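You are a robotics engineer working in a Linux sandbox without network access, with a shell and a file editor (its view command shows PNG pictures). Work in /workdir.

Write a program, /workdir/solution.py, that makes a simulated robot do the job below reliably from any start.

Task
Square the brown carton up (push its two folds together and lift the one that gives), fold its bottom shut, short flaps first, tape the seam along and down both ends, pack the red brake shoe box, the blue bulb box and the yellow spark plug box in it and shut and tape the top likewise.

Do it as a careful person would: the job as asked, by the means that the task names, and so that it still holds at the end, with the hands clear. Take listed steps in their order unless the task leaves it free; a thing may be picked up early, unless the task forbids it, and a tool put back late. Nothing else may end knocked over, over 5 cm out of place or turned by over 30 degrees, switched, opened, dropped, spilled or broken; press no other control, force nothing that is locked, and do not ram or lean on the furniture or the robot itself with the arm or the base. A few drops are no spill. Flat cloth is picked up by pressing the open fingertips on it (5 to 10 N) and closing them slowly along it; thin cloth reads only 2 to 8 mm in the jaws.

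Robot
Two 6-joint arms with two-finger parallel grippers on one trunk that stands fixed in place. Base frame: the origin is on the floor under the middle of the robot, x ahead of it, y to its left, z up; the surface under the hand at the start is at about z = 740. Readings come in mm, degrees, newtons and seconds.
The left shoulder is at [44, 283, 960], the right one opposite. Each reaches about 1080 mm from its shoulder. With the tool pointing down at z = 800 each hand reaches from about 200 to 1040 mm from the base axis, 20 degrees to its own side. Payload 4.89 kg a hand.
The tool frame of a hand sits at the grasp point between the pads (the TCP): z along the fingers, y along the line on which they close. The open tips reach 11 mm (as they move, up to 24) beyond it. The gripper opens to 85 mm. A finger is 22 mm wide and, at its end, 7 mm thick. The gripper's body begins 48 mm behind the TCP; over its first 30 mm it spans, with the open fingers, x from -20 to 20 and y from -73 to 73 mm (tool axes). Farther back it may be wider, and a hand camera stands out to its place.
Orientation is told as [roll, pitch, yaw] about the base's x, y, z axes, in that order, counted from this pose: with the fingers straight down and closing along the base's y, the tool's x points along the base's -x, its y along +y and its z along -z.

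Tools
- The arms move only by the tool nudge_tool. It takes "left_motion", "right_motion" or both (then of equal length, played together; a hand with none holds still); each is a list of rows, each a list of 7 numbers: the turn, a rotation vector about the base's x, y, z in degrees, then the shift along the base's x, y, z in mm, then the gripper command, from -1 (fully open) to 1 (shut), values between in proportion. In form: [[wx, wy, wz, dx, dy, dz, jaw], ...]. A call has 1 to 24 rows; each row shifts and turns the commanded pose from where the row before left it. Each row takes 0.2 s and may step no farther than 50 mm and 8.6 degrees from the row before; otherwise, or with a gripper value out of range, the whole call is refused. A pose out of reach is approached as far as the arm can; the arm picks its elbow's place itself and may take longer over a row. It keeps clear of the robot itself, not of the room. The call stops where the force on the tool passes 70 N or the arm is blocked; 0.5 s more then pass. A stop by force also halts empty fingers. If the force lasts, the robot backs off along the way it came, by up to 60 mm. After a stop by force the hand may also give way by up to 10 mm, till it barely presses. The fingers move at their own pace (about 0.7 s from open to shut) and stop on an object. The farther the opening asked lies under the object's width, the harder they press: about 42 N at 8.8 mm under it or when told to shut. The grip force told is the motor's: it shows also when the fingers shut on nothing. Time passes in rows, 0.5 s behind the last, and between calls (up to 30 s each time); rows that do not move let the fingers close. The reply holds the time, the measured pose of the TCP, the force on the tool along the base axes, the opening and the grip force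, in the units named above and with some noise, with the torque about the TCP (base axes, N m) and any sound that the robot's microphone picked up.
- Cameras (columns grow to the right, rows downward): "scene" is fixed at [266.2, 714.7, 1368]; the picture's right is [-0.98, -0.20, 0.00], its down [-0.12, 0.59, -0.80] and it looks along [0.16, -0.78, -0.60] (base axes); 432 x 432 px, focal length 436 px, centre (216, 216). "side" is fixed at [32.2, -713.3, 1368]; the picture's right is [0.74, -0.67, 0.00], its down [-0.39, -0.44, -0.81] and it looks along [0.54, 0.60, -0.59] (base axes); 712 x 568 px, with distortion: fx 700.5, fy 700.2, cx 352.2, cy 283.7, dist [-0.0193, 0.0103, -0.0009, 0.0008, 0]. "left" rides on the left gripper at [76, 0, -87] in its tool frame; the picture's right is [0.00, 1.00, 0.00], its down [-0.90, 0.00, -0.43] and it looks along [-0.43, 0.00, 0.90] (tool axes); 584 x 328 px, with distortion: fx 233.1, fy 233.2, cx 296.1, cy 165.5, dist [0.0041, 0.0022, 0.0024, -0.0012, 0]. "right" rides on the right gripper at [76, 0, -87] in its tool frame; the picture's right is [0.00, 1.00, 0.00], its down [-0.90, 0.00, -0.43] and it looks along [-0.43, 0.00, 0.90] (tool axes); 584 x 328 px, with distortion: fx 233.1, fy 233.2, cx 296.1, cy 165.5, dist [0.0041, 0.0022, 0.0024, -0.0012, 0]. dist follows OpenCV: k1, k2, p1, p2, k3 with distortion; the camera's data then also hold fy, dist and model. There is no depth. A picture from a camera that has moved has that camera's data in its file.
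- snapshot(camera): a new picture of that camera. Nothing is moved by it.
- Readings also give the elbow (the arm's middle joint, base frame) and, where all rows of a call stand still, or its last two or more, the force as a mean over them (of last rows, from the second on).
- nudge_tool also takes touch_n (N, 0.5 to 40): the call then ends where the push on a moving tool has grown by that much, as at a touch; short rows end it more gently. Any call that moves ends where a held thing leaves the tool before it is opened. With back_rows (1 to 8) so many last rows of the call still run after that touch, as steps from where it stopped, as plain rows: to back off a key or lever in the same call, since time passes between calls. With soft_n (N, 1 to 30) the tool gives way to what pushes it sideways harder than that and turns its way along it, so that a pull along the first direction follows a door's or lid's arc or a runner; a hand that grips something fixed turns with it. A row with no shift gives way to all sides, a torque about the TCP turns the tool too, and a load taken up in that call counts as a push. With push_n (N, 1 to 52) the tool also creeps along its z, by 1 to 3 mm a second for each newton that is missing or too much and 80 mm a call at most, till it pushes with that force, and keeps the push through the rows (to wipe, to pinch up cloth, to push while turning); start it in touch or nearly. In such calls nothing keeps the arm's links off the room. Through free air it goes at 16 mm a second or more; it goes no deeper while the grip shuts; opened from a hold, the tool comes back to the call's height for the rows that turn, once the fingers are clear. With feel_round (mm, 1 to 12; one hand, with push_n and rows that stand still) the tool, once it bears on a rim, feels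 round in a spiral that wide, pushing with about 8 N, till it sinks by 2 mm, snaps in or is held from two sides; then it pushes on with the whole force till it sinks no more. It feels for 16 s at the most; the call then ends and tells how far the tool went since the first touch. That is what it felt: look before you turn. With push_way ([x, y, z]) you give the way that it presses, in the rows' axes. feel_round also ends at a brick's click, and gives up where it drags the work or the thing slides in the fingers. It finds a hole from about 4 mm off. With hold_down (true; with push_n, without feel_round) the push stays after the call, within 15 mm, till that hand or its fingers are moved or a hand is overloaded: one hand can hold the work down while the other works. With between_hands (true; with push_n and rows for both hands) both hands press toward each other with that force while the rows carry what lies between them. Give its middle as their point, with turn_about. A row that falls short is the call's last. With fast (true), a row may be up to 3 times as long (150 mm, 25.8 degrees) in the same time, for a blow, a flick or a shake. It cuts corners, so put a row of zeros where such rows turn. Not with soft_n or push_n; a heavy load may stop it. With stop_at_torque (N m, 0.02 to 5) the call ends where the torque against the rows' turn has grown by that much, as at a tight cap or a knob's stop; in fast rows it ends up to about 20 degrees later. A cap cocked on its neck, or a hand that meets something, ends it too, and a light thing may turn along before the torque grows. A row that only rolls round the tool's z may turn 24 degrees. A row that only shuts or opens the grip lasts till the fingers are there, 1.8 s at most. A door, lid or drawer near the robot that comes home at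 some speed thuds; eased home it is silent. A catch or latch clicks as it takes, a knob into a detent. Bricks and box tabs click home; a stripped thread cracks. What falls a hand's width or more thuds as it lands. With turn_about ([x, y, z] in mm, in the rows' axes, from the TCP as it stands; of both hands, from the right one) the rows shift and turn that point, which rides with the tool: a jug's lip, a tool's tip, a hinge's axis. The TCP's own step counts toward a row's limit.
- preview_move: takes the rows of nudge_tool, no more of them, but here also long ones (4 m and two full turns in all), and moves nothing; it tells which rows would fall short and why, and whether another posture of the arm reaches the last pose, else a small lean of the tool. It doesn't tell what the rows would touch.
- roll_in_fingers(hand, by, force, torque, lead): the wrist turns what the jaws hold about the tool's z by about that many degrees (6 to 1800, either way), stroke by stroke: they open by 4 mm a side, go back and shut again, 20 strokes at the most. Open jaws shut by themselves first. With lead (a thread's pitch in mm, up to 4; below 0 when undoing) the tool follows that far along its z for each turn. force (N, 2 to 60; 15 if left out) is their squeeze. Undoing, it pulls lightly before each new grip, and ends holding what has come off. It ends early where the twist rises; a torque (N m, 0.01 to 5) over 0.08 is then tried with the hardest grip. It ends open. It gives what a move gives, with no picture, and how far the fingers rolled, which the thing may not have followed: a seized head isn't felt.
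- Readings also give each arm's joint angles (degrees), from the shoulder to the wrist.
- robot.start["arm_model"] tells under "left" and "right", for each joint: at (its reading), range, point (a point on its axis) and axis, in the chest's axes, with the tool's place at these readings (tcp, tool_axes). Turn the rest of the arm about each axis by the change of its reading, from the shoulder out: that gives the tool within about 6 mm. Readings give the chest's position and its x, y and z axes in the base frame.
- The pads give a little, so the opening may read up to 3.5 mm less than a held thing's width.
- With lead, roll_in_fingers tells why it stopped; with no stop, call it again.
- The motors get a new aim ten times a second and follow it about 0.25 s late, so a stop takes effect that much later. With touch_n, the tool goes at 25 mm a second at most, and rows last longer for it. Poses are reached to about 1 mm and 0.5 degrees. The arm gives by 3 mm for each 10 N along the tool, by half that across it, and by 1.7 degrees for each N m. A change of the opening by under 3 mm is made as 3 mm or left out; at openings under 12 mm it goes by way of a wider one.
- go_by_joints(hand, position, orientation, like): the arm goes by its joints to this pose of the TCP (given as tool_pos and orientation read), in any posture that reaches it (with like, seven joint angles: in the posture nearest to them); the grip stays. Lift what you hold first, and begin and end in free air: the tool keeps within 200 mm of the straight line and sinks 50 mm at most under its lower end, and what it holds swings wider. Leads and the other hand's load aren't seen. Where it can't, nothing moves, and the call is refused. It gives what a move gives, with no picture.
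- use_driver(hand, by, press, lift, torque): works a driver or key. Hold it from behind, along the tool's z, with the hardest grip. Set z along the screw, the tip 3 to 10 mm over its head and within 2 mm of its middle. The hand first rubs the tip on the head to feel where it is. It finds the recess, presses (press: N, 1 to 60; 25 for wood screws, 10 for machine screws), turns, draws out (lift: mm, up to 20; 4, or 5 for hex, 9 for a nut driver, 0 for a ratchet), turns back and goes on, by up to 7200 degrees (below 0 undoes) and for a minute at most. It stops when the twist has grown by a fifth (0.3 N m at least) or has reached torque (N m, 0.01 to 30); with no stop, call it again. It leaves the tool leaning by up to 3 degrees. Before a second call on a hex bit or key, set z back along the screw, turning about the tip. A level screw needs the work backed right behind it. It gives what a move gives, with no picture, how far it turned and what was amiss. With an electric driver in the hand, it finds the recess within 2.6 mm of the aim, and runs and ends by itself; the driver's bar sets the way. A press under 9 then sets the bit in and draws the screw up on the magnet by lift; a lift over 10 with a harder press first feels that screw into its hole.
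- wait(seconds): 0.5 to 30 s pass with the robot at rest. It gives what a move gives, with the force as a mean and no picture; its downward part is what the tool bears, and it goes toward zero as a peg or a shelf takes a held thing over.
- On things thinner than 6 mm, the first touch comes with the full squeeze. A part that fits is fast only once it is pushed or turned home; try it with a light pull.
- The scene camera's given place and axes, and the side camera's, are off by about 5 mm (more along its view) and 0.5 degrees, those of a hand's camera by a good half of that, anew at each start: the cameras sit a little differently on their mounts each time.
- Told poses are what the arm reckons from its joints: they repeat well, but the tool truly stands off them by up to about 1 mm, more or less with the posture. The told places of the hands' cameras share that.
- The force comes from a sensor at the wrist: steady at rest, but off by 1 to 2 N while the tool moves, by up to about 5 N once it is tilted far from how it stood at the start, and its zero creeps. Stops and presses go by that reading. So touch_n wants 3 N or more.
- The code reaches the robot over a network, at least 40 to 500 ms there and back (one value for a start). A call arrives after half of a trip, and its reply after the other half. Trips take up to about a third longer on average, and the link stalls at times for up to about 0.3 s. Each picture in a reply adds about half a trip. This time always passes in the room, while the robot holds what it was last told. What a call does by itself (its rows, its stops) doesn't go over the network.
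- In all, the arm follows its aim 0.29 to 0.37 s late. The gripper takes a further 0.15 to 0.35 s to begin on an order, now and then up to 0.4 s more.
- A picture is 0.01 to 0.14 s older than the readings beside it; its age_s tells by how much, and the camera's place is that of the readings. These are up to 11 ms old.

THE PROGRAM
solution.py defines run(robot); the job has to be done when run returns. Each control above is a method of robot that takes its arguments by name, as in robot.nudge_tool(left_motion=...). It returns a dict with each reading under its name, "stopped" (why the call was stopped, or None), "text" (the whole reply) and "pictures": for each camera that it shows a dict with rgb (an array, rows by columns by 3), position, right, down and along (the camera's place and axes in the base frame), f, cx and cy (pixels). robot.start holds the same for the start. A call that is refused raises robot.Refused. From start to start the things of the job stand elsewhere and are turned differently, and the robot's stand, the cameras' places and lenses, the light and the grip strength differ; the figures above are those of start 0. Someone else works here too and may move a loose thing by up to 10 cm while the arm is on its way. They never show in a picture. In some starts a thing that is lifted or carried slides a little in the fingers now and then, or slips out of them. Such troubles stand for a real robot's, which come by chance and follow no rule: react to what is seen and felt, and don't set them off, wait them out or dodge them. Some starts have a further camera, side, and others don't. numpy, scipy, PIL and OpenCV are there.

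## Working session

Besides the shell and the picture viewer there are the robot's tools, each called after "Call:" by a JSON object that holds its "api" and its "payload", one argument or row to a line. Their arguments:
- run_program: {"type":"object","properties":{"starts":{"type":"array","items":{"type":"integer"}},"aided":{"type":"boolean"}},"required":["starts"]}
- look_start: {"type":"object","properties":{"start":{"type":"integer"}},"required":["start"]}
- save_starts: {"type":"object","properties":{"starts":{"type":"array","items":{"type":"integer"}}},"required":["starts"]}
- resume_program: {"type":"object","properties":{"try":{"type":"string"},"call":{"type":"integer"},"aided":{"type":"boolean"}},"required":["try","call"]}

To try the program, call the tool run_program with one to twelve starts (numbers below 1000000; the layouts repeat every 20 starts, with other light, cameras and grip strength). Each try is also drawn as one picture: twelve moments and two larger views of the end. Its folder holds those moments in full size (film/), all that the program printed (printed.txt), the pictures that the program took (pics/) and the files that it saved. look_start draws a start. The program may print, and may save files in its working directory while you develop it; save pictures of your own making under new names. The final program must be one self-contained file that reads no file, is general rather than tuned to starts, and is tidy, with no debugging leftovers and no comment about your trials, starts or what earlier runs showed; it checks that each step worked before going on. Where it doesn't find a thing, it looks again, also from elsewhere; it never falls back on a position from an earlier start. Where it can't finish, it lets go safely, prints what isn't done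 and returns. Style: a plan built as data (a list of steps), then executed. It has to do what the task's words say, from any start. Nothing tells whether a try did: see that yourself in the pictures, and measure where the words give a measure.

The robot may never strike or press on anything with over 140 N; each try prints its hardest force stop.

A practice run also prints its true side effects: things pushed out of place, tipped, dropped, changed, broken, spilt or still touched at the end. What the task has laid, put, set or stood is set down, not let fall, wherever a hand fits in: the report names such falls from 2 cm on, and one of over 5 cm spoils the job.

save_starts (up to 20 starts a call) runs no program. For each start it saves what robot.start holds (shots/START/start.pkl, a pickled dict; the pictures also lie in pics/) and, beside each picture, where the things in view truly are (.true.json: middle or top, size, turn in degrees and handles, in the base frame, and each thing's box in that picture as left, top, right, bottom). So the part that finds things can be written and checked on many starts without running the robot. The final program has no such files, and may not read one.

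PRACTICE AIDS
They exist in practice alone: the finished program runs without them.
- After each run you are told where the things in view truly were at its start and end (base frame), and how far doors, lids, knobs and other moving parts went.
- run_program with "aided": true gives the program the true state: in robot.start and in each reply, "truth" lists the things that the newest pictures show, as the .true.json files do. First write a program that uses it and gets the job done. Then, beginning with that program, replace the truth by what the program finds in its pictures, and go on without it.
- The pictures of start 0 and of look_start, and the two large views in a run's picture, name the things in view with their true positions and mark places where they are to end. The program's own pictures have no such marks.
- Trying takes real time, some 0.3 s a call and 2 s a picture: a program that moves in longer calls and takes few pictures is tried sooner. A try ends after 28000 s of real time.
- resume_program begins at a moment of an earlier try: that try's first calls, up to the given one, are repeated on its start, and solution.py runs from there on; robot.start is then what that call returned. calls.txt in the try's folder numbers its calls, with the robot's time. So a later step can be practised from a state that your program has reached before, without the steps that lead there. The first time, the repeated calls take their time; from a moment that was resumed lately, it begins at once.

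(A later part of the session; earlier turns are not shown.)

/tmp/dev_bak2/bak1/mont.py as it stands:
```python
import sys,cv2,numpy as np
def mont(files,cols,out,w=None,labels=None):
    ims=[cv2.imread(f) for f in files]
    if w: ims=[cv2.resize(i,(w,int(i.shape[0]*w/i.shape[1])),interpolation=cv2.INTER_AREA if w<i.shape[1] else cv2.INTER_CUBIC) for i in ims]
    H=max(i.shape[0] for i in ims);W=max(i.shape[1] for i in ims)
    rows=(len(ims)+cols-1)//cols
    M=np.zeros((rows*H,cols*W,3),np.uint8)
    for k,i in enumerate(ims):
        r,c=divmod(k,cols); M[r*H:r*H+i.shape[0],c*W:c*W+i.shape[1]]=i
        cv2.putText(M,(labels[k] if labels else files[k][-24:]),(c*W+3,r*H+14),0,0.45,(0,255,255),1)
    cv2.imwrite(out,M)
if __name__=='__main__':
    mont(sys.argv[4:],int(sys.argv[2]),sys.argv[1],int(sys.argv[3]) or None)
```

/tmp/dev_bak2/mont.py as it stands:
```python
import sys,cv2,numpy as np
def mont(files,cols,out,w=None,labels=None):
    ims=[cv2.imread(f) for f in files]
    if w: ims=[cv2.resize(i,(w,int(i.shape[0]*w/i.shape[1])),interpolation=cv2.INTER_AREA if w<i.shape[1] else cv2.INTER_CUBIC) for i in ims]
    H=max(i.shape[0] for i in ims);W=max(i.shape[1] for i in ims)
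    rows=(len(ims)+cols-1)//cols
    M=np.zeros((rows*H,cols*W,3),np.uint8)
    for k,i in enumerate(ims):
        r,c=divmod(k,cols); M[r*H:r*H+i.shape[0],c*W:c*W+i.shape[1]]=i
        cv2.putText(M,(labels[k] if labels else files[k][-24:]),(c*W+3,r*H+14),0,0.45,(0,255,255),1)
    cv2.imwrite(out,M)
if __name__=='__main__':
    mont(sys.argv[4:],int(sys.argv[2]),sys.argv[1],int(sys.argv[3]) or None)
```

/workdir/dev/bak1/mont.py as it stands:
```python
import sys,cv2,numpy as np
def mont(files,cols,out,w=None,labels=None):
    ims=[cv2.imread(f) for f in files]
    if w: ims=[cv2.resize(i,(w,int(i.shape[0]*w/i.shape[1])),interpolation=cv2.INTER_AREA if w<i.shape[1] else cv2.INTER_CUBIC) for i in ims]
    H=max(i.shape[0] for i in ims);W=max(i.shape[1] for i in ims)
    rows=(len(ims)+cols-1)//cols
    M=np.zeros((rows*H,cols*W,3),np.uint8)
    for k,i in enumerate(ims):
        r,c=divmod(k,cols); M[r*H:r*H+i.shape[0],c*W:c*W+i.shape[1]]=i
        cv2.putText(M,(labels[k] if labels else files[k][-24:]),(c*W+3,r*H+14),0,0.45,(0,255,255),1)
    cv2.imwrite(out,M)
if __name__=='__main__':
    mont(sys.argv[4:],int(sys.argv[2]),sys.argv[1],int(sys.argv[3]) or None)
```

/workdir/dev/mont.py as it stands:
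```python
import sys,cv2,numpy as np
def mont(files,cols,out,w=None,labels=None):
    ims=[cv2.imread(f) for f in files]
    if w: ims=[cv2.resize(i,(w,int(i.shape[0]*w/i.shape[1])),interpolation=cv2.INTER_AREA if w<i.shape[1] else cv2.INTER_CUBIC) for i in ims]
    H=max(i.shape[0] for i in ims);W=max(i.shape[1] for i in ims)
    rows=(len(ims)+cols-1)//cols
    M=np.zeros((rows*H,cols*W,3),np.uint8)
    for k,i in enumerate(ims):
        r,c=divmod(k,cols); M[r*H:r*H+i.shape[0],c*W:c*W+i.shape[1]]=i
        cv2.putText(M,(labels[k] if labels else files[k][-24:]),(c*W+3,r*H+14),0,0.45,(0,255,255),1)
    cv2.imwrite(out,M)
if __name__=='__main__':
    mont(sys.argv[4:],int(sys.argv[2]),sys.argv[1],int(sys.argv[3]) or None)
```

```bash
cd /workdir && cat dev/places.py dev/sight.py
```

```text
# ---------------------------------------------------------------- choosing where to work

ENOUGH = 40.0
# Standing on its open flaps, the carton turns a little as the long flaps are pressed shut.
SWAY = pose(R=rot(Z, 3))
BOTTOM_SHUT = np.repeat((90, 0), 4).reshape(2, 2, 2)


def by_hand(hands, poses):
    """The poses of each of two hands, from an array of poses whose last index is the hand."""
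    return dict(zip(hands, np.moveaxis(np.array(poses), -3, 0)))


def pair_room(poses, hands, widths, blocks):
    """The least clearance of each choice in an array of poses [choice, moment, hand]."""
    return least_room({h: (poses[:, :, i], hand_spheres(w)) for i, (h, w) in enumerate(zip(hands, widths))}, blocks)


def best_place(ground, ys, yaws, tests, cost):
    """The place on the table with the most room under all tests, less its cost; and that score.

    Each test sees only the places still in the race, and the best few are tried again more finely."""
    choices = flat_pose(*cuboid(ground.front + np.arange(110, 340, 18), ys, yaws).T)
    for _ in range(2):
        room = np.full(len(choices), ENOUGH)
        for test in tests:
            keep = room >= min(np.sort(room)[-160:][0], 0)
            choices = choices[keep]
            room = np.minimum(room[keep], test(choices))
        scores = room - cost(choices)
        best = choices[np.argsort(-scores)[:4]]
        choices = (best[:, None] @ flat_pose(*cuboid((-7, 0, 7), (-7, 0, 7), (-3, 0, 3)).T, z=0)).reshape(-1, 4, 4)
    return best[0], scores.max()


def lifting_place(flat, goal, angle):
    """The carton slides from where it lies to its goal while it is lifted."""
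    return slide(flat, goal, np.interp(angle, (15, 60), (0, 1)))


def lifting_hands(flat, goal, angles, mirrored):
    hands = np.array([squaring_hands(a) for a in angles])
    places = np.stack([lifting_place(flat, goal, a) for a in angles], -3)
    return places[..., None, :, :] @ (MIRROR @ hands @ MIRROR if mirrored else hands)


def carrying_hands(start, goal, roll, quarter, tilt, folds, fractions):
    """Hand poses [moment, hand] that carry the clamped carton just over the table and roll it by `quarter`."""
    hands = [clamp_hands(middle_height(roll + quarter * t, folds) + 15, tilt + quarter * t, -8) for t in fractions]
    return np.stack([slide(start, goal, t) for t in fractions], -3)[..., None, :, :] @ np.array(hands)


def carrying_room(start, goal, roll, quarter, tilt, folds, blocks):
    """Clearance for carrying the carton to each of the goals, and for the hands' ways in and out."""
    path = carrying_hands(start, goal, roll, quarter, tilt, folds, np.linspace(0, 1, 5))
    come, go = (F[:, None, None] @ clamp_hover(middle_height(roll + q, folds), tilt + q)
                for F, q in ((start + 0 * goal, 0), (goal, quarter)))
    return pair_room(np.concatenate([come, path, go], 1), HANDS, (70, 70), blocks)


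def clamp_hover(height, tilt):
    return backed(clamp_hands(height, tilt, 38), 30)


def squaring_place(flat, ground, blocks):
    """Where to square and turn the carton; whether the left hand lifts it."""
    def leaning_carton(choices):
        rooms = []
        for angle in (28, 38, 48, 60, 90, 137):
            section = [(u + d * cosd(angle), d * sind(angle)) for u in np.linspace(-124, 124, 7) for d in (0,)]
            section += [(u + d * cosd(angle), d * sind(angle)) for u in (-124, 124) for d in (45, 90, 130, 170)]
            points = place(lifting_place(flat, choices, angle),
                           [(u, v, z) for u, z in section for v in np.linspace(-136, 136, 5)])
            rooms.append(np.min([blocks[name].distance(points) for name in blocks if name != 'table'], (0, 2)))
        return np.min(rooms, 0) + 15

    def turning(choices):
        level = choices @ pose(R=rot(Z, 180 * mirrored))
        return np.max([np.minimum(*[carrying_room(level, level, roll, -90, tilt, BOTTOM_SHUT, blocks)
                                    for roll in (180, 90)]) for tilt in (30, 45)], 0)

    def lifting(choices):
        hands, high = HANDS[::-1] if mirrored else HANDS, {n: b for n, b in blocks.items() if n != 'table'}
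        both = pair_room(lifting_hands(flat, choices, (30, 42, 54, 70, 94), mirrored), hands, (60, 50), high)
        alone = lifting_hands(flat, choices, (115, 137), mirrored)[:, :, 1]
        return np.minimum(both + 10, least_room({hands[1]: (alone, hand_spheres(50))}, high))

    def cost(choices):
        turn = np.abs(wrap(yaw_of(choices) - yaw_of(flat)))
        return 0.02 * np.linalg.norm(choices[:, :2, 3] - flat[:2, 3], axis=1) + 0.06 * turn

    tests = [lambda c: ground.room_for(c, cuboid((-124, 0, 134), (-136, 0, 136), (0,))), leaning_carton, turning, lifting]
    found = []
    for mirrored in (False, True):
        yaws = np.arange(-90, -55, 10) + 180 * mirrored
        if np.abs(wrap(yaws - yaw_of(flat))).min() < 100:
            found.append((*best_place(ground, np.arange(-340, 20, 18), yaws, tests, cost), mirrored))
    goal, _, mirrored = max(found, key=lambda f: f[1])
    return goal, mirrored


def folding_room(places, end, kind, hands, blocks):
    moments = [pose(60 * Z) @ flap_hands(kind, 0, 20)] + [flap_hands(kind, a) for a in (0, PUSHED_TO[end, kind])]
    if (end, kind) == (TOP, LONG_FLAPS):
        moments += [(flap_hands(kind, COVERING)[0], keeping_hand(up)) for up in (-10, 125)]
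    return pair_room((places @ pose(RIM_HEIGHT[end] * Z))[:, None, None] @ np.array(moments), hands, (50, 50), blocks)


def folding_hands(at, end, kind, blocks):
    """Which hand takes which of two facing flaps."""
    return max((HANDS, HANDS[::-1]), key=lambda hands: folding_room(at[None], end, kind, hands, blocks))


def taping_room(places, end, blocks):
    gun = blocks['tape gun']

    def free(stop):
        return gun_at(*stop) @ gun.grip

    def on(run, i):
        return gun_at(*run[i], run[3]) @ wrung(gun.grip, -run[2][0] * gun.wring)

    first, second = holding_hand(*FIRST_HOLD)[0], holding_hand(*SECOND_HOLD)[0]
    stops = [GUN_ARRIVES, (-AT_END - 16, -56, FIRST_END[3]), *ROUND_FIRST_EDGE]
    moments = [(first, T) for T in (*map(free, stops), on(FIRST_END, 1))]
    moments += [(shifted(first, 25 * Z), free((FIRST_HOLD_UNTIL, ON_SEAM, SEAM[3]))),
                (shifted(second, 50 * Z), free((SECOND_HOLD_FROM, ON_SEAM, SEAM[3])))]
    moments += [(second, T) for T in (on(SEAM, 1), on(SECOND_END, 0), on(SECOND_END, 1), *map(free, GUN_LEAVES))]
    poses = by_hand(HANDS, (places @ pose(RIM_HEIGHT[end] * Z))[:, None, None] @ np.array(moments))
    with_gun = np.vstack([hand_spheres(HANDLE_WIDTH), riding(GUN_SPHERES, gun.grip)])
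    return least_room({'left': (poses['left'], hand_spheres(WIDE)), 'right': (poses['right'], with_gun)}, blocks)


def packing_hands(hue, size, way):
    """Tool poses over the carton's place: above it, inside its flaps, over the box's spot, and on it."""
    down = packed_pose(hue, size, way) @ box_grip(hue, size)
    inside = pose((0.6 * down[0, 3], -22 * down[1, 0], down[2, 3] + 48), packed_level(hue, way))
    return np.array([shifted(inside, 160 * Z), inside, shifted(down, 42 * Z), down])


def packed_level(hue, way):
    return (flat_pose(0, 0, yaw_of(packed_pose(hue, BOX_SIZES[hue], way))) @ pose(R=DOWN))[:3, :3]


def packing_room(places, way, blocks):
    moments = np.array([packing_hands(hue, size, way)[[0, 3]] for hue, size in BOX_SIZES.items()])
    high = {name: b for name, b in blocks.items() if name != 'table'}
    return least_room({'left': (places[:, None, None] @ moments, hand_spheres(56))}, high).min(1)


def closing_tests(ground, blocks):
    """Tests of the room that the carton leaves, at a place, for folding, taping and packing."""
    def folding(choices):
        return np.min([np.max([folding_room(choices, end, kind, hands, blocks) for hands in (HANDS, HANDS[::-1])], 0)
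                       for end in (BOTTOM, TOP) for kind in (SHORT_FLAPS, LONG_FLAPS)], 0)

    return [lambda c: ground.room_for(c, FOOTPRINT), lambda c: taping_room(c @ SWAY, BOTTOM, blocks),
            lambda c: taping_room(c, TOP, blocks), folding,
            lambda c: np.max([packing_room(c, way, blocks) for way in range(4)], 0)]


def closing_place(turning, ground, blocks):
    """Where the carton is to stand for folding, taping and packing."""
    def carrying(choices):
        return np.max([carrying_room(turning, choices, 0, 0, t, BOTTOM_SHUT, blocks) for t in (-45, -30, 0, 15)], 0)

    def cost(choices):
        way = np.linalg.norm(choices[:, :2, 3] - turning[:2, 3], axis=1)
        return 0.01 * way + 0.15 * ground.overhang(choices, FOOTPRINT) + 0.2 * np.abs(yaw_of(choices) + 126)

    return best_place(ground, np.arange(-330, -40, 18), np.arange(-164, -105, 7),
                      closing_tests(ground, blocks) + [carrying], cost)[0]


# ---------------------------------------------------------------- seeing

# Hues as (log red/green, log blue/green), counted from the table's own hue in the same camera.
HUES = {'table': (0, 0), 'card': (0.41, -0.17), 'wood': (0.31, -0.04), 'tape': (0.62, -0.5), 'red': (1.0, 0.09),
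        'blue': (-0.1, 0.5), 'yellow': (0.36, -0.7), 'grey': (0.22, 0.15)}
# What a pixel of each hue counts for inside the outline of a part; hues that are not named count against it.
PAINTS = {'card': {'card': 1, 'tape': 1, 'wood': 0, 'grey': 0},
          'open card': {'card': 1, 'tape': 1, 'wood': -0.3, 'grey': -0.5, 'red': 0, 'blue': 0, 'yellow': 0},
          'paper': {'white': 1, 'card': 0.3, 'wood': 0.3, 'tape': 0.3, 'grey': -0.2},
          'handle': {'red': 1, 'grey': 0},
          'roll': {'tape': 1, 'card': 0.2, 'red': 0.2, 'grey': 0},
          **{hue: {hue: 1, 'white': 0.7, 'grey': 0.2, 'tape': 0, 'card': -0.4, 'wood': -0.7}
             for hue in ('red', 'blue', 'yellow')},
          **{'not ' + hue: {**dict.fromkeys([*HUES, 'white'], 0), hue: -1} for hue in ('red', 'blue', 'yellow')}}


def cuboid(xs, ys, zs):
    return np.array([(x, y, z) for x in xs for y in ys for z in zs], float)


def centred(size):
    return cuboid(*np.outer(size, (-0.5, 0.5)))


def drum(x, y, radius, zs):
    return np.array([(x + radius * cosd(a), y + radius * sind(a), z) for a in range(0, 360, 15) for z in zs])


def fill(canvas, pixels, value):
    hull = cv2.convexHull(np.clip(pixels * 16, -1e5, 1e5).round().astype(np.int32))
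    cv2.fillConvexPoly(canvas, hull, value, shift=4)


def hand_parts(width):
    """The palm and the fingers as the hand's own camera sees them, in the tool frame."""
    y, z = width / 2, tip_length(width)
    finger = np.vstack([cuboid((-11, 11), (y, y + 8), (z + 2,)), cuboid((-11, 11), (y, y + 14), (z - 40,))])
    knuckle = np.vstack([cuboid((-11, 15), (y, y + 27), (z - 44,)), cuboid((-11, 15), (10, 64), (-70,))])
    return [cuboid((-20, 20), (-40, 40), (-70, -52))] + [part * (1, s, 1) for part in (finger, knuckle) for s in (-1, 1)]


def log_colours(rgb):
    red, green, blue = np.log(cv2.GaussianBlur(rgb.astype(np.float32), (0, 0), 0.6) + 6).transpose(2, 0, 1)
    return np.dstack([red - green, blue - green, green])


def table_colour(rgb):
    colours = log_colours(rgb).reshape(-1, 3)
    colours = colours[colours[:, 2] > np.percentile(colours[:, 2], 25)]
    return np.median(colours[colours[:, 0] <= np.percentile(colours[:, 0], 35)], 0)


class Picture:
    """One picture, with each pixel sorted into a hue. `mount` corrects the camera's told pose."""

    def __init__(self, data, table, mount):
        self.told = pose(data['position'], np.column_stack([data['right'], data['down'], data['along']]))
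        self.mount = mount
        self.K = vec((data['f'], 0, data['cx'] - 0.5), (0, data.get('fy', data['f']), data['cy'] - 0.5), (0, 0, 1))
        self.size = data['rgb'].shape[1::-1]
        maps = cv2.initUndistortRectifyMap(self.K, vec(*data.get('dist', [0] * 5)), None, self.K, self.size, cv2.CV_32F)
        self.rgb = cv2.remap(np.ascontiguousarray(data['rgb']), *maps, cv2.INTER_CUBIC, borderMode=cv2.BORDER_REPLICATE)
        colours = log_colours(self.rgb) - table
        self.blueness, self.light = colours[..., 1], colours[..., 2]
        far = np.array([np.hypot(colours[..., 0] - a, colours[..., 1] - b) for a, b in HUES.values()])
        share = np.exp((far.min(0) - far) / 0.025)
        self.hues = dict(zip(HUES, np.float32(share / share.sum(0))))
        pale = self.light + np.clip(3 * (HUES['wood'][0] - colours[..., 0]), 0, 0.3)
        white = np.float32(np.clip((pale - 0.36) / 0.15, 0, 1))
        self.hues['white'] = white * (self.hues['grey'] + self.hues['wood'])
        self.hues.update({hue: self.hues[hue] * (1 - white) for hue in ('grey', 'wood')})
        self.weights, self.clear = {}, np.ones(self.size[::-1], np.float32)
        for points in data['hidden']:
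            fill(self.clear, self.project(points), 0)

    def project(self, points):
        T = self.told @ self.mount
        p = (points - T[:3, 3]) @ T[:3, :3] @ self.K.T
        return p[..., :2] / np.maximum(p[..., 2:], 8)

    def rays(self, pixels):
        T = self.told @ self.mount
        return T[:3, 3], unit(np.column_stack([pixels, np.ones(len(pixels))]) @ inv(self.K).T @ T[:3, :3].T)

    def on_ray(self, pixel, depth):
        return place(self.told @ self.mount, np.multiply.outer(depth, inv(self.K) @ vec(*pixel, 1)))

    def on_level(self, pixels, z):
        """Where the rays through these pixels meet the height z."""
        eye, rays = self.rays(pixels)
        return eye + rays * (z - eye[2]) / np.minimum(rays[:, 2:], -0.05)

    def sample(self, image, points, outside=0.0):
        uv = self.project(points)
        return ndimage.map_coordinates(image, [uv[..., 1], uv[..., 0]], order=1, cval=outside)

    def weight(self, paint):
        """Three layers: the pixels' weights with the edges stressed, their plain weights, and which are in view."""
        if paint not in self.weights:
            weight = sum(PAINTS[paint].get(hue, -1) * share for hue, share in self.hues.items())
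            weight = cv2.morphologyEx(weight, cv2.MORPH_CLOSE, np.ones((5, 5), np.uint8)) * self.clear
            around, share = (cv2.GaussianBlur(layer, (0, 0), 12) for layer in (weight, self.clear))
            self.weights[paint] = np.dstack([weight - 0.8 * around * self.clear / (share + 1e-3), weight, self.clear])
        return self.weights[paint]

    def match(self, parts):
        """The layers of the weights, summed over the pixels that the painted convex parts would cover."""
        outlines = [self.project(points) for _, points in parts]
        corners = np.vstack(outlines)
        low, high = np.clip([corners.min(0), corners.max(0) + 2], 0, self.size).astype(int)
        if (high <= low).any():
            return np.zeros(3)
        paints = list(dict(parts))
        canvas = np.zeros((high - low)[::-1], np.uint8)
        for (paint, _), outline in zip(parts, outlines):
            fill(canvas, outline - low, paints.index(paint) + 1)
        sums = np.zeros(3)
        for i, paint in enumerate(paints):
            mask = np.uint8(canvas == i + 1)
            mean = cv2.mean(self.weight(paint)[low[1]:high[1], low[0]:high[0]], mask)[:3]
            sums += vec(1, 1, not paint.startswith('not ')) * mean * cv2.countNonZero(mask)
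        return sums

    def patches(self, hue, z, least, most):
        """Flat poses, lengthwise, of the patches of a hue whose area at the height z is within limits."""
        mask = cv2.morphologyEx(np.uint8(self.hues[hue] > 0.5), cv2.MORPH_OPEN, np.ones((3, 3), np.uint8))
        found = []
        for outline in cv2.findContours(mask, cv2.RETR_EXTERNAL, cv2.CHAIN_APPROX_SIMPLE)[0]:
            points = self.on_level(outline[:, 0], z)[:, :2].astype(np.float32)
            if least < cv2.contourArea(points) < most:
                (x, y), (w, h), angle = cv2.minAreaRect(points)
                found.append(flat_pose(x, y, angle + 90 * (h > w)))
        return found


def moved(T, parts):
    return [(paint, place(T, points)) for paint, points in parts]


def agreement(pictures, parts):
    """The score of the parts in all pictures, and the mean weight of the pixels under them."""
    score, total, count = sum(p.match(parts) for p in pictures)
    return score, total / max(count, 150)


def climb(score, steps, rounds=(1, 0.25)):
    """The numbers, starting from zeros, that make `score` greatest."""
    best = np.zeros(len(steps))
    for scale in rounds:
        simplex = best + np.vstack([0 * best, np.diag(steps) * scale])
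        best = optimize.minimize(lambda p: -score(p), best, method='Nelder-Mead',
                                 options={'initial_simplex': simplex, 'xatol': scale, 'fatol': np.inf}).x
    return best


def fit(pictures, parts, seeds, reach=25.0):
    """The pose, slid and turned from one of the seeds, at which the parts match the pictures best, and its agreement."""
    def refine(T, rounds):
        def at(p):
            return T @ flat_pose(*p, z=0)
        return at(climb(lambda p: agreement(pictures, moved(at(p), parts))[0], (reach, reach, 8), rounds))

    def best_of(poses, n):
        return sorted(poses, key=lambda T: -agreement(pictures, moved(T, parts))[0])[:n]

    if not seeds:
        return None, 0.0, 0.0
    T = refine(best_of([refine(T, (1,)) for T in best_of(seeds, 4)], 1)[0], (0.3, 0.1))
    return T, *agreement(pictures, moved(T, parts))


def spun(seeds, step):
    return [T @ pose(R=rot(Z, a)) for T in seeds for a in np.arange(0, 360, step)]


def calibrate(pictures, mounts):
    """Correct the cameras' mounts so that the rays to the same spots in different pictures meet."""
    sift, matcher = cv2.SIFT_create(1200, contrastThreshold=0.012, enable_precise_upscale=True), cv2.BFMatcher()
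    spots = [sift.detectAndCompute(cv2.cvtColor(p.rgb, cv2.COLOR_RGB2GRAY), None) for p in pictures]

    def meeting(a, on_a, b, on_b):
        (eye_a, ray_a), (eye_b, ray_b) = a.rays(on_a), b.rays(on_b)
        normal = cross(ray_a, ray_b)
        spread = np.linalg.norm(normal, axis=1) + 1e-9
        far = (cross(eye_b - eye_a, ray_b) * normal).sum(1) / spread ** 2
        return normal @ (eye_b - eye_a) / spread / far * a.K[0, 0], eye_a[2] + far * ray_a[:, 2], spread

    pairs = []
    for (a, (at_a, of_a)), (b, (at_b, of_b)) in itertools.combinations(zip(pictures, spots), 2):
        good = [m for m, n in matcher.knnMatch(of_a, of_b, k=2) if m.distance < 0.75 * n.distance]
        on_a = np.reshape([at_a[m.queryIdx].pt for m in good], (-1, 2))
        on_b = np.reshape([at_b[m.trainIdx].pt for m in good], (-1, 2))
        miss, height, spread = meeting(a, on_a, b, on_b)
        keep = (np.abs(miss) < 10) & (height > TABLE - 40) & (height < TABLE + 280) & (spread > 0.15)
        pairs.append((a, on_a[keep], b, on_b[keep]))

    def misses(p):
        for mount, q in zip(mounts, p.reshape(-1, 6)):
            mount[:] = pose(q[:3], Rotation.from_rotvec(q[3:] / 10, degrees=True).as_matrix())
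        return np.concatenate([meeting(*pair)[0] for pair in pairs] + [p / 8])

    rough = optimize.least_squares(misses, np.zeros(6 * len(mounts)), loss='soft_l1', f_scale=0.4).x
    misses(optimize.least_squares(misses, rough, loss='cauchy', f_scale=0.6).x)


def view(eye, target, side):
    """The tool pose that shows a target clear of the fingers, with the camera at `eye` and on the hand's `side`."""
    return aim(eye, np.subtract(target, eye), side) @ inv(pose((76, 0, -87), rot(Y, -10)))
```

```bash
cd /workdir && tail -12 runs/052_start26/calls.txt; cat runs/052_start26/printed.txt | tail; echo ------; grep -v "  fit" runs/052_start21/log.txt | cut -c1-220
```

```text
28 72.5 s wait
29 74.9 s nudge_tool
30 80.5 s nudge_tool
31 86.2 s nudge_tool
32 87.4 s nudge_tool
33 89.6 s nudge_tool
34 94.2 s nudge_tool
35 95.7 s nudge_tool
36 99.8 s wait
37 102.4 s nudge_tool
38 104.2 s nudge_tool
39 106.2 s nudge_tool
------
[0 0s] == 0 look over the table wall 0 {}
[20 42s] s0 [333.0, -137.0, 742.0] -90.0 0  
[20 42s] == 1 square the carton up wall 93 {'nudge_tool': 48, 'snapshot': 25}
[28 75s]    OFF {'left': [0.0, 0.0], 'right': [0.0, 0.0]} {'left': [42.0, 27.0, 0.0, 123.0, 150.0, 90.0, -47.0], 'right': [-34.0, 5.0, 0.0, 160.0, 165.0, 90.0, -124.0]} a pose was out of reach
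[28 75s] TROUBLE square () a move was stopped: a pose was out of reach
[29 75s] t28 [333.0, -140.0, 742.0] -90.0 0  bw178 lw2 rw2 bbf0 lbf0 rbf0 fbf0 btf0 ltf0 rtf0 ftf0
[32 87s]   touch left 0.0 [0.3, 0.2, -0.4] 
[34 97s]   touch right 0.0 [0.8, -0.9, 0.3] 
[44 119s]    OFF {'left': [14.2, 2.4], 'right': [15.4, 2.2]} {'left': [43.0, 27.0, 0.0, 121.0, 146.0, 91.0, -46.0], 'right': [-32.0, 6.0, 0.0, 160.0, 166.0, 92.0, -122.0]} None
[44 119s] squeeze [48.9, 47.9]
[56 153s] s1 [523.0, -262.0, 742.0] -90.0 0  bw90 lw90 rw90 bbf0 lbf0 rbf0 btf0 ltf0 rtf0 ftf0
[56 153s] == 2 stand it bottom up wall 301 {'nudge_tool': 188, 'snapshot': 48, 'wait': 12}
[56 153s] carry (528, -269, -90) -90 -> (528, -269, -90) -90.0 30.0 room [32.3]
[68 187s] squeeze [22.4, 22.6]
[74 196s] carry (532, -270, -91) -180.0 -> (463, -263, -126) 0.0 -15.0 room [58.9]
[81 211s] squeeze [21.8, 22.1]
[88 221s] s2 [390.0, -211.0, 876.0] -127.0 90  bw89 lw91 rw91 bbf0 lbf0 rbf0 fbf0 btf0 ltf0 rtf0
[88 221s] == 3 fold the short bottom flaps wall 409 {'nudge_tool': 262, 'snapshot': 71, 'wait': 15}
[102 251s] s3 [390.0, -212.0, 876.0] -127.0 90  bw90 lw90 rw90 bbf0 lbf89 rbf90 fbf0 btf0 ltf0 rtf0 ftf0
[102 251s] == 4 fold the long bottom flaps wall 473 {'nudge_tool': 302, 'snapshot': 82, 'wait': 26}
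[117 284s] s4 [390.0, -212.0, 876.0] -127.0 90  bw90 lw90 rw90 bbf52 lbf89 rbf90 fbf52 btf0 ltf0 rtf0 ftf1
[117 284s] == 5 tape the bottom wall 539 {'nudge_tool': 343, 'snapshot': 93, 'wait': 37}
[127 305s] held [-0.9, 0.4, -2.4]
[135 320s]   touch right 0.0 [0.9, 0.2, 1.2] 
[138 327s] gun in hand [0.0, -0.0, 0.0] N 31.2 true [1.1, -2.4, 5.0] w 22.0
[142 336s] gun in hand [0.0, -0.0, 0.0] N 30.5 true [0.7, -2.2, 6.2] w 22.0
[145 342s]   touch right 22.9 [1.7, -0.5, -4.0] stopped in row 8 (right hand): the force on the tool changed
[152 352s] rolled [-114.0, 0.0, -33.0] [-114.0, -0.0, 2.0] 3
[154 354s] gun in hand [0.0, -0.0, 0.0] N 30.4 true [1.8, -5.7, 4.4] w 22.0
[157 359s]   touch right 28.0 [1.7, -1.1, -3.9] stopped in row 7 (right hand): the force on the tool changed
[177 394s] held [0.4, 0.8, -3.3]
[179 397s] rolled [-99.0, -0.0, 19.0] [118.0, -2.0, 19.0] 12
[181 401s] gun in hand [8.3, 8.7, -2.1] N 30.9 true [0.9, -7.8, 4.2] w 22.0
[184 405s]   touch right 34.8 [1.7, -0.7, -4.5] stopped in row 4 (right hand): the force on the tool changed
[190 414s] TROUBLE tape (0,) no tape is heard coming off the roll
[191 414s] t190 [388.0, -211.0, 876.0] -123.0 90  bw92 lw88 rw88 bbf90 lbf90 rbf90 fbf90 btf3 ltf0 ftf-1
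[195 420s]   touch left 0.0 [0.6, 0.5, -1.1] 
[196 424s]   touch right 0.0 [2.0, -0.5, -3.9] 
[197 425s] heard snap
[199 429s] gun in hand [-0.8, -12.7, 6.5] N 30.2 true [0.5, -7.3, 4.9] w 22.0
[201 438s]   touch right 10.4 [0.8, -0.4, -0.5] stopped in row 7 (right hand): the force on the tool changed
[217 462s] held [0.0, 0.4, -2.2]
[226 479s]   touch right 0.0 [1.3, -0.3, 1.4] 
[228 486s] heard thud
[228 486s]    OFF {'right': [0.0, 0.0]} {'right': [-32.0, 11.0, 0.0, 95.0, 63.0, 112.0, -21.0]} stopped in row 21 (right hand): the held thing left the tool; the commanded pose is now the measured one
[228 486s] TROUBLE tape (0,) a move was stopped: stopped in row 21 (right hand): the held thing left the tool; the commanded pose is now the measured one
[229 486s] t228 [400.0, -193.0, 876.0] -123.0 90  bw92 lw88 rw88 bbf90 lbf90 rbf90 fbf90 btf2 ltf0 rtf0 ftf0
[229 486s] Traceback (most recent call last):
  File "solution.py", line 1846, in steps
    if not job.do(*entry): job.say('GAVE UP at',k,brief=True); break
           ~~~~~~^^^^^^^^
  File "solution.py", line 1262, in do
    trouble = self.attempt(step, *details)
  File "solution.py", line 1757, in attempt
    if s.troubles>=s.most or s.read['t']>1300: raise KeyError('enough')
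                                               ^^^^^^^^^^^^^^^^^^^^^^^^
KeyError: 'enough'
```

```bash
cd /workdir && for n in 29 30; do echo ---- $n;  grep -v "  fit" runs/052_start$n/log.txt | cut -c1-220 | grep -v '^ *File\|^    '; done
```

```text
---- 29
[0 0s] == 0 look over the table wall 0 {}
[20 37s] s0 [433.0, -202.0, 742.0] -36.0 0 old 
[20 37s] == 1 square the carton up wall 94 {'nudge_tool': 46, 'snapshot': 26}
[29 70s]    OFF {'left': [15.2, 2.6], 'right': [15.6, 2.3]} {'left': [51.0, 36.0, 0.0, 104.0, 137.0, 90.0, 15.0], 'right': [-9.0, 35.0, 0.0, 106.0, 143.0, 91.0, -153.0]} None
[29 70s] squeeze [48.0, 41.4]
[40 100s] s1 [531.0, -310.0, 742.0] -82.0 0  bw92 lw88 rw88 bbf0 lbf0 rbf0 fbf1 btf0 ltf0 rtf0
[40 100s] == 2 stand it bottom up wall 236 {'nudge_tool': 137, 'snapshot': 42, 'wait': 9}
[40 100s] carry (521, -319, -87) -90 -> (521, -319, -87) -90.0 30.0 room [38.9]
[52 132s] squeeze [26.4, 26.4]
[58 140s] carry (525, -318, -88) -180.0 -> (444, -272, -126) 0.0 -30.0 room [44.0]
[65 151s] squeeze [23.7, 22.5]
[72 159s] s2 [372.0, -219.0, 876.0] -125.0 90  bw91 lw89 rw89 bbf0 lbf0 rbf0 fbf1 btf0 ltf0 rtf0 ftf1
[72 159s] == 3 fold the short bottom flaps wall 332 {'nudge_tool': 206, 'snapshot': 60, 'wait': 12}
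[86 186s] s3 [372.0, -220.0, 876.0] -124.0 90  bw91 lw89 rw89 bbf0 lbf88 rbf90 fbf1 btf0 ltf0 rtf0 ftf1
[86 186s] == 4 fold the long bottom flaps wall 394 {'nudge_tool': 244, 'snapshot': 71, 'wait': 23}
[101 217s] s4 [371.0, -220.0, 876.0] -124.0 90  bw91 lw89 rw89 bbf52 lbf88 rbf90 fbf52 btf0 ltf0 rtf0 ftf1
[101 217s] == 5 tape the bottom wall 460 {'nudge_tool': 286, 'snapshot': 80, 'wait': 35}
[111 234s] held [-0.1, -0.1, -2.3]
[119 247s]   touch right 0.0 [-1.3, 0.9, -0.1] 
[121 253s]    OFF {'right': [0.0, 0.0]} {'right': [-39.0, 18.0, 0.0, 96.0, 79.0, 112.0, -28.0]} stopped in row 17 (right hand): the held thing left the tool; the commanded pose is now the measured one
[121 253s] TROUBLE tape (0,) a move was stopped: stopped in row 17 (right hand): the held thing left the tool; the commanded pose is now the measured one
[122 253s] t121 [368.0, -219.0, 876.0] -122.0 90  bw92 lw88 rw88 bbf90 lbf90 rbf90 fbf90 btf1 rtf0 ftf1
[125 256s]   touch left 0.0 [1.7, -0.2, 1.7] 
[126 258s]   touch right 0.0 [0.0, 0.6, -1.8] 
[127 259s]    OFF {'left': [14.1, 1.3]} {'left': [49.0, 33.0, 0.0, 82.0, 152.0, 64.0, -30.0]} None
[140 274s] held [-0.3, -0.7, -2.3]
[161 312s]   touch right 0.0 [-1.3, -0.6, -0.1] 
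[164 318s] gun in hand [-0.0, -0.0, 0.0] N 34.2 true [0.7, -2.3, 0.5] w 22.0
[169 327s] gun in hand [-0.0, -0.0, 0.0] N 34.2 true [0.2, -1.6, 1.6] w 22.0
[172 332s]   touch right 21.9 [1.4, 2.0, -5.7] stopped in row 9 (right hand): the force on the tool changed
[181 342s] TROUBLE tape (0,) no tape is heard coming off the roll
[182 342s] t181 [366.0, -222.0, 877.0] -121.0 90  bw92 lw88 rw88 bbf90 lbf90 rbf90 fbf90 btf1 rtf0 ftf1
[185 346s]   touch left 0.0 [-0.7, -2.2, 2.2] 
[186 348s]   touch right 0.0 [3.3, 4.4, -4.4] 
[186 348s] TROUBLE let_go () no free way for the right hand
[187 348s] t186 [360.0, -230.0, 877.0] -120.0 90  bw92 lw88 rw88 bbf81 lbf90 rbf90 fbf81 btf1 rtf0 ftf1
[187 348s] Traceback (most recent call last):
KeyError: 'enough'

---- 30
[0 0s] == 0 look over the table wall 0 {}
[20 39s] s0 [410.0, -176.0, 742.0] -98.0 0 old 
[20 39s] == 1 square the carton up wall 94 {'nudge_tool': 47, 'snapshot': 26}
[28 71s]    OFF {'left': [15.3, 2.4], 'right': [14.3, 2.2]} {'left': [39.0, 35.0, 0.0, 106.0, 140.0, 92.0, -59.0], 'right': [-34.0, 8.0, 0.0, 155.0, 165.0, 92.0, -116.0]} None
[28 71s] squeeze [45.6, 49.3]
[39 104s] s1 [524.0, -277.0, 742.0] -86.0 0  bw91 lw89 rw89 bbf0 lbf0 rbf0 fbf1 btf0 ltf0 rtf0 ftf0
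[39 104s] == 2 stand it bottom up wall 240 {'nudge_tool': 138, 'snapshot': 45, 'wait': 9}
[39 104s] carry (508, -283, -93) -90 -> (508, -283, -93) -90.0 45.0 room [38.6]
[52 141s] squeeze [22.6, 23.8]
[58 150s] carry (511, -286, -93) -180.0 -> (446, -257, -126) 0.0 -30.0 room [50.3]
[65 162s] squeeze [26.4, 26.0]
[72 172s] s2 [373.0, -204.0, 876.0] -127.0 90  bw89 lw91 rw91 bbf0 lbf0 rbf0 fbf1 btf0 ltf0 rtf0 ftf1
[72 172s] == 3 fold the short bottom flaps wall 342 {'nudge_tool': 212, 'snapshot': 64, 'wait': 12}
[86 200s] s3 [374.0, -203.0, 876.0] -127.0 90  bw90 lw90 rw90 bbf0 lbf88 rbf89 fbf1 btf0 ltf0 rtf0 ftf1
[86 200s] == 4 fold the long bottom flaps wall 407 {'nudge_tool': 252, 'snapshot': 76, 'wait': 23}
[101 232s] s4 [376.0, -204.0, 876.0] -126.0 90  bw91 lw89 rw89 bbf52 lbf88 rbf89 fbf52 btf0 ltf0 rtf0 ftf1
[101 232s] == 5 tape the bottom wall 473 {'nudge_tool': 293, 'snapshot': 86, 'wait': 35}
[111 252s] held [0.0, -0.1, -2.3]
[119 266s]   touch right 0.0 [-0.9, 1.1, 1.1] 
[122 273s] gun in hand [-3.3, -4.7, 0.2] N 19.9 true [-2.5, -2.4, 0.9] w 22.0
[127 283s] gun in hand [-3.3, -4.7, 0.2] N 19.5 true [-2.6, -2.9, 0.4] w 22.0
[130 289s]   touch right 18.5 [1.4, 2.8, -4.4] stopped in row 10 (right hand): the force on the tool change
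[137 299s] TROUBLE tape (0,) no tape is heard coming off the roll
[138 299s] t137 [368.0, -205.0, 877.0] -122.0 90  bw92 lw88 rw88 bbf90 lbf90 rbf90 fbf90 btf2 rtf0 ftf0
[142 305s]   touch left 0.0 [0.2, 0.5, 5.7] 
[143 306s]   touch right 0.0 [2.0, 3.7, -6.2] 
[143 306s] TROUBLE let_go () no free way for the right hand
[144 306s] t143 [365.0, -208.0, 877.0] -122.0 90  bw92 lw88 rw88 bbf72 lbf89 rbf89 fbf72 btf2 rtf0 ftf1
[146 317s]   touch left 0.0 [0.1, 0.5, 5.1] 
[147 318s]   touch right 0.0 [1.0, 3.7, -6.6] 
[152 329s] gun in hand [-7.6, -15.7, -1.8] N 19.4 true [-7.7, -13.5, -1.0] w 22.0
[154 336s]   touch right 13.8 [-0.9, 1.4, -0.4] stopped in row 5 (right hand): the force on the tool changed
[170 358s] held [-0.8, 0.1, -2.0]
[183 384s]   touch right 0.0 [-0.8, 1.2, 1.4] 
[186 391s] gun in hand [-2.9, -3.6, 0.5] N 20.1 true [-2.3, -2.6, 1.4] w 22.0
[186 391s] TROUBLE tape (0,) a pose is out of reach of the right hand
[187 391s] t186 [422.0, -133.0, 876.0] -108.0 90  rw88
[187 391s] Traceback (most recent call last):
KeyError: 'enough'
```

```bash
cd /workdir && free -m; cat /sys/fs/cgroup/memory.max /sys/fs/cgroup/memory.peak /sys/fs/cgroup/memory.events 2>/dev/null; dmesg 2>/dev/null | tail -3; nproc; for n in 28 36 25; do echo ---- $n;  grep -v "  fit" runs/052_start$n/log.txt | cut -c1-200 | grep -v '^ *File\|^    ' | tail -75 | awk -v n=$n '{print}' | ( [ $n = 36 ] && tail -32 || cat ); done
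```

```text
               total        used        free      shared  buff/cache   available
Mem:            3984         343        3534          13         332        3641
Swap:              0           0           0
2
---- 28
[281 506s] box in hand w 45.3 ('true', [-0.9, 0.3, -0.8], 0)
[284 519s]   touch left 9.4 [1.2, 0.7, 1.5] stopped in row 9 (left hand): the force on the tool changed 
[290 526s] s8 [542.0, -292.0, 792.0] -127.0 90  bw92 lw88 rw88 bbf90 rbf90 fbf90 btf1 ltf0 rtf0 ftf0
[290 526s] == 9 pack the yellow spark plug box wall 1198 {'nudge_tool': 921, 'snapshot': 152, 'wait': 43}
[295 537s]   touch left 0.0 [1.2, 0.1, 0.5] 
[298 540s] box in hand w 28.1 ('true', [-0.2, -0.5, 1.2], 0)
[304 546s] box in hand w 28.1 ('true', [0.0, 0.2, 0.4], 0)
[307 559s]   touch left 8.1 [1.6, 0.3, 2.0] stopped in row 10 (left hand): the force on the tool changed
[313 566s] s9 [542.0, -292.0, 792.0] -127.0 90  bw92 lw88 rw88 bbf90 rbf90 fbf90 btf1 ltf0 rtf0 ftf0
[313 566s] == 10 fold the short top flaps wall 1271 {'nudge_tool': 983, 'snapshot': 162, 'wait': 43}
[328 593s] s10 [542.0, -292.0, 792.0] -127.0 90  bw92 lw88 rw88 bbf90 lbf90 rbf90 fbf90 btf1 ltf70 rtf70 ftf0
[328 593s] == 11 fold the long top flaps wall 1324 {'nudge_tool': 1016, 'snapshot': 170, 'wait': 53}
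[352 643s] s11 [542.0, -293.0, 792.0] -127.0 90  bw91 lw89 rw89 bbf90 lbf90 rbf90 fbf90 btf52 ltf88 rtf88 ftf52
[352 643s] == 12 tape the top wall 1420 {'nudge_tool': 1092, 'snapshot': 177, 'wait': 63}
[362 660s] held [-0.3, 0.6, -5.2]
[369 671s]   touch right 0.0 [1.3, -1.5, 0.2] 
[372 677s] gun in hand [-3.0, -8.5, 3.5] N 28.4 true [-1.5, -4.0, 0.0] w 22.1
[376 684s] gun in hand [-2.0, -2.2, 1.4] N 28.5 true [-1.4, -4.2, 0.0] w 22.1
[379 689s]   touch right 16.5 [2.8, 0.8, -4.7] stopped in row 11 (right hand): the force on the tool change
[387 698s] rolled [-102.0, 0.0, -31.0] [-102.0, 0.0, 4.0] 4
[389 699s] gun in hand [-4.4, -5.8, -0.1] N 28.8 true [-4.1, -8.0, -1.9] w 22.1
[392 704s]   touch right 22.7 [2.2, -0.2, -4.6] stopped in row 8 (right hand): the force on the tool changed
[416 737s] held [-0.3, 0.6, -5.7]
[418 740s] rolled [-103.0, 1.0, 12.0] [120.0, -1.0, 14.0] 12
[420 743s] gun in hand [1.2, 13.5, -6.0] N 29.1 true [-3.9, -7.8, -1.4] w 22.1
[423 748s]   touch right 16.4 [2.0, -1.4, -4.4] stopped in row 11 (right hand): the force on the tool change
[428 754s] rolled [118.0, 0.0, -6.0] [118.0, -0.0, -36.0] 1
[429 758s] heard snap
[430 758s] gun in hand [-3.6, -5.9, -0.1] N 28.6 true [-3.1, -7.3, -1.8] w 22.3
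[434 763s] gun in hand [-3.6, -5.9, -0.1] N 29.3 true [-4.0, -7.4, -1.0] w 22.1
[436 770s]   touch right 11.3 [0.6, -1.4, -0.3] stopped in row 6 (right hand): the force on the tool changed
[443 778s] tape seen [1.0, 1.0, 0.14]
[443 778s] TROUBLE tape (1,) the tape does not cover the seam and both ends
[444 778s] t443 [542.0, -292.0, 792.0] -127.0 90  bw91 lw89 rw89 bbf90 lbf90 rbf90 fbf90 btf90 ltf90 rtf90 ftf90
[455 794s] held [-0.1, 0.5, -4.8]
[464 809s]   touch right 0.0 [1.3, -1.1, -0.3] 
[467 816s] gun in hand [-3.1, -7.4, 3.4] N 28.9 true [-2.2, -3.1, 0.5] w 22.1
[471 822s] gun in hand [-3.1, -7.4, 3.4] N 28.6 true [-1.5, -3.6, 0.3] w 22.1
[474 827s]   touch right 19.3 [1.9, 0.6, -4.9] stopped in row 10 (right hand): the force on the tool change
[482 836s] rolled [-103.0, -1.0, -31.0] [-103.0, -0.0, 4.0] 3
[484 838s] gun in hand [-3.1, -7.4, 3.4] N 28.6 true [-2.7, -6.9, -0.4] w 22.1
[487 843s]   touch right 19.7 [2.2, 0.1, -4.5] stopped in row 9 (right hand): the force on the tool changed
[511 876s] held [0.4, 0.8, -5.8]
[513 878s] rolled [-102.0, 0.0, 10.0] [117.0, -1.0, 11.0] 12
[515 882s] gun in hand [3.3, 14.6, -6.5] N 28.9 true [-2.6, -7.0, -1.2] w 22.1
[518 887s]   touch right 20.0 [2.0, -1.0, -4.1] stopped in row 10 (right hand): the force on the tool change
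[523 892s] TROUBLE tape (1,) no tape is heard coming off the roll
[524 892s] t523 [543.0, -292.0, 792.0] -127.0 90  bw91 lw89 rw89 bbf90 lbf90 rbf90 fbf90 btf90 ltf90 rtf90 ftf90
[528 901s]   touch left 0.0 [0.9, -0.1, 0.4] 
[530 910s] heard snap
[530 910s]   touch right 0.0 [2.8, -0.4, -5.0] 
[534 915s] gun in hand [-2.8, -13.2, 2.9] N 28.9 true [-1.3, -5.9, -0.6] w 22.1
[536 922s]   touch right 8.7 [1.2, -1.0, -0.6] stopped in row 7 (right hand): the force on the tool changed
[552 941s] held [0.1, -0.5, -4.7]
[565 957s]   touch right 0.0 [1.2, -1.4, 0.1] 
[568 964s] gun in hand [-2.7, -10.0, 4.2] N 28.9 true [-0.9, -3.8, 0.4] w 22.1
[573 973s] gun in hand [-1.3, -2.1, 1.5] N 28.5 true [-1.0, -4.3, -0.0] w 22.1
[576 978s]   touch right 21.5 [2.7, 1.1, -4.2] stopped in row 9 (right hand): the force on the tool changed
[583 985s] rolled [-108.0, 0.0, -31.0] [-108.0, 1.0, 3.0] 4
[585 987s] gun in hand [-1.3, -2.1, 1.5] N 28.7 true [-2.1, -7.2, -0.6] w 22.1
[588 992s]   touch right 25.4 [2.3, -0.2, -3.4] stopped in row 7 (right hand): the force on the tool changed
[609 1022s] held [0.7, 0.2, -5.4]
[611 1025s] rolled [-101.0, 0.0, 16.0] [117.0, 0.0, 16.0] 12
[613 1029s] gun in hand [-2.4, -10.7, 1.6] N 28.7 true [-1.7, -7.2, -0.6] w 22.1
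[616 1033s]   touch right 19.7 [2.9, -0.5, -4.3] stopped in row 9 (right hand): the force on the tool changed
[623 1041s] rolled [115.0, 0.0, -3.0] [115.0, 0.0, -37.0] 4
[624 1045s] heard snap
[625 1045s] gun in hand [-2.4, -10.7, 1.6] N 29.1 true [-1.6, -6.3, -0.8] w 22.1
[629 1050s] gun in hand [-2.4, -10.7, 1.6] N 28.4 true [-1.7, -6.9, -0.1] w 22.1
[631 1057s]   touch right 10.2 [1.6, -1.7, 0.0] stopped in row 7 (right hand): the force on the tool changed
[638 1065s] tape seen [1.0, 1.0, 1.0]
[639 1065s] s12 [557.0, -274.0, 792.0] -128.0 90  bw91 lw89 rw89 bbf90 lbf90 rbf90 fbf90 btf90 ltf90 rtf90 ftf90
[639 1065s] == 13 take the hands away wall 2654 {'nudge_tool': 2219, 'snapshot': 240, 'wait': 97}
[643 1074s] s13 [557.0, -274.0, 792.0] -128.0 90  rw89 btf90 rtf90 ftf90
[643 1074s] all done
---- 36
[169 387s]    OFF {'right': [24.4, 0.4]} {'right': [-48.0, 3.0, 0.0, 160.0, 171.0, 82.0, -44.0]} None
[169 387s]   touch right 0.0 [-1.7, -0.3, -1.9] 
[170 388s]    OFF {'right': [24.2, 0.6]} {'right': [-48.0, 3.0, 0.0, 160.0, 170.0, 82.0, -44.0]} None
[171 390s]    OFF {'right': [24.2, 0.4]} {'right': [-52.0, -29.0, 0.0, 154.0, 132.0, 81.0, -48.0]} None
[174 396s]    OFF {'right': [24.1, 0.3]} {'right': [-14.0, -34.0, 0.0, 121.0, 89.0, 84.0, -71.0]} None
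[177 398s] tape seen [1.0, 1.0, 1.0]
[178 398s] s5 [366.0, -148.0, 876.0] -123.0 90  bw92 lw88 rw88 bbf90 lbf90 rbf90 fbf90 btf2 ltf0 rtf0 ftf-1
[178 398s] == 6 stand it upright wall 893 {'nudge_tool': 670, 'snapshot': 114, 'wait': 42}
[178 398s] carry (436, -199, -123) -180.0 -> (405, -97, -57) 90 -45.0 room [19.9]
[186 418s] squeeze [22.5, 22.5]
[192 427s] carry (404, -99, -56) -90.0 -> (405, -97, -57) 90.0 -60.0 room [28.5]
[201 448s] squeeze [23.7, 23.4]
[207 457s] carry (402, -99, -59) 0.0 -> (440, -200, -126) 0.0 -15.0 room [28.8]
[214 472s] squeeze [23.2, 23.2]
[221 481s] s6 [512.0, -246.0, 792.0] -125.0 90  bw92 lw88 rw88 bbf90 lbf90 rbf90 fbf90 ltf0 rtf0 ftf0
[221 481s] == 7 pack the red brake shoe box wall 1045 {'nudge_tool': 788, 'snapshot': 134, 'wait': 47}
[225 493s]   touch left 12.1 [0.8, 1.3, 1.8] stopped in row 9 (left hand): the force on the tool changed 
[225 493s] TROUBLE pack ('red',) something was in the way
[226 493s] t225 [512.0, -246.0, 792.0] -125.0 90  bw92 rw88 bbf90 rbf90 fbf90 btf1 rtf0 ftf0
[229 503s]   touch left 0.0 [0.7, 0.2, 0.1] 
[231 511s]   touch right 0.0 [0.4, -2.4, -0.5] 
[236 518s]   touch left 12.3 [0.4, 1.1, 1.9] stopped in row 9 (left hand): the force on the tool changed 
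[236 518s] TROUBLE pack ('red',) something was in the way
[237 518s] t236 [512.0, -246.0, 792.0] -125.0 90  bw92 rw88 bbf90 rbf90 fbf90 btf1 rtf0 ftf0
[240 529s]   touch left 0.0 [-0.2, 0.1, -0.2] 
[241 530s]   touch right 0.0 [0.5, -2.7, 0.0] 
[246 537s]   touch left 12.2 [0.4, 1.6, 1.2] stopped in row 9 (left hand): the force on the tool changed 
[246 537s] TROUBLE pack ('red',) something was in the way
[247 537s] t246 [512.0, -246.0, 792.0] -125.0 90  bw92 rw88 bbf90 rbf90 fbf90 btf1 rtf0 ftf0
[247 537s] Traceback (most recent call last):
KeyError: 'enough'

---- 25
[0 0s] == 0 look over the table wall 0 {}
[21 42s] s0 [431.0, -165.0, 742.0] -90.0 0 old 
[21 42s] == 1 square the carton up wall 108 {'nudge_tool': 55, 'snapshot': 31}
[27 72s]   reach F {'left': [0.2, 0.1, 0.8], 'right': [-0.1, -0.7, -0.1]} stopped in row 6 (left hand): the force on the tool changed by as much as was asked; the commanded pose now lies on the row's 
[27 72s] TROUBLE square () something was in the way
[28 72s] t27 [431.0, -165.0, 742.0] -90.0 0  bw178 lw2 rw2 lbf0 rbf0 fbf0 ltf0 rtf0 ftf0
[31 83s]   touch left 0.0 [0.1, 0.4, -0.7] 
[33 93s]   touch right 0.0 [-0.4, -0.5, -0.5] 
[41 109s]   reach F {'left': [0.9, -0.3, 0.8], 'right': [-0.5, -0.3, -0.5]} stopped in row 6 (left hand): the force on the tool changed by as much as was asked; the commanded pose now lies on the row'
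[41 109s] TROUBLE square () something was in the way
[42 109s] t41 [431.0, -165.0, 742.0] -90.0 0  bw178 lw2 rw2 lbf0 rbf0 fbf0 ltf0 rtf0 ftf0
[45 121s]   touch left 0.0 [0.3, 0.2, -0.6] 
[47 130s]   touch right 0.0 [0.2, 0.2, -0.3] 
[54 147s]   reach F {'left': [0.4, -0.3, 1.0], 'right': [-0.2, -0.1, -0.6]} stopped in row 6 (left hand): the force on the tool changed by as much as was asked; the commanded pose now lies on the row'
[54 147s] TROUBLE square () something was in the way
[55 147s] t54 [431.0, -165.0, 742.0] -90.0 0  bw178 lw2 rw2 lbf0 rbf0 fbf0 ltf0 rtf0 ftf0
[55 147s] Traceback (most recent call last):
KeyError: 'enough'
```

```bash
cd /workdir && python3 dev/mont.py /tmp/m.png 3 600 runs/052_start29/t181.png runs/052_start30/t137.png runs/052_start21/t190.png runs/052_start29/c169r.png runs/052_start30/c127r.png runs/052_start21/c181r.png
```

```text
(no output)
```

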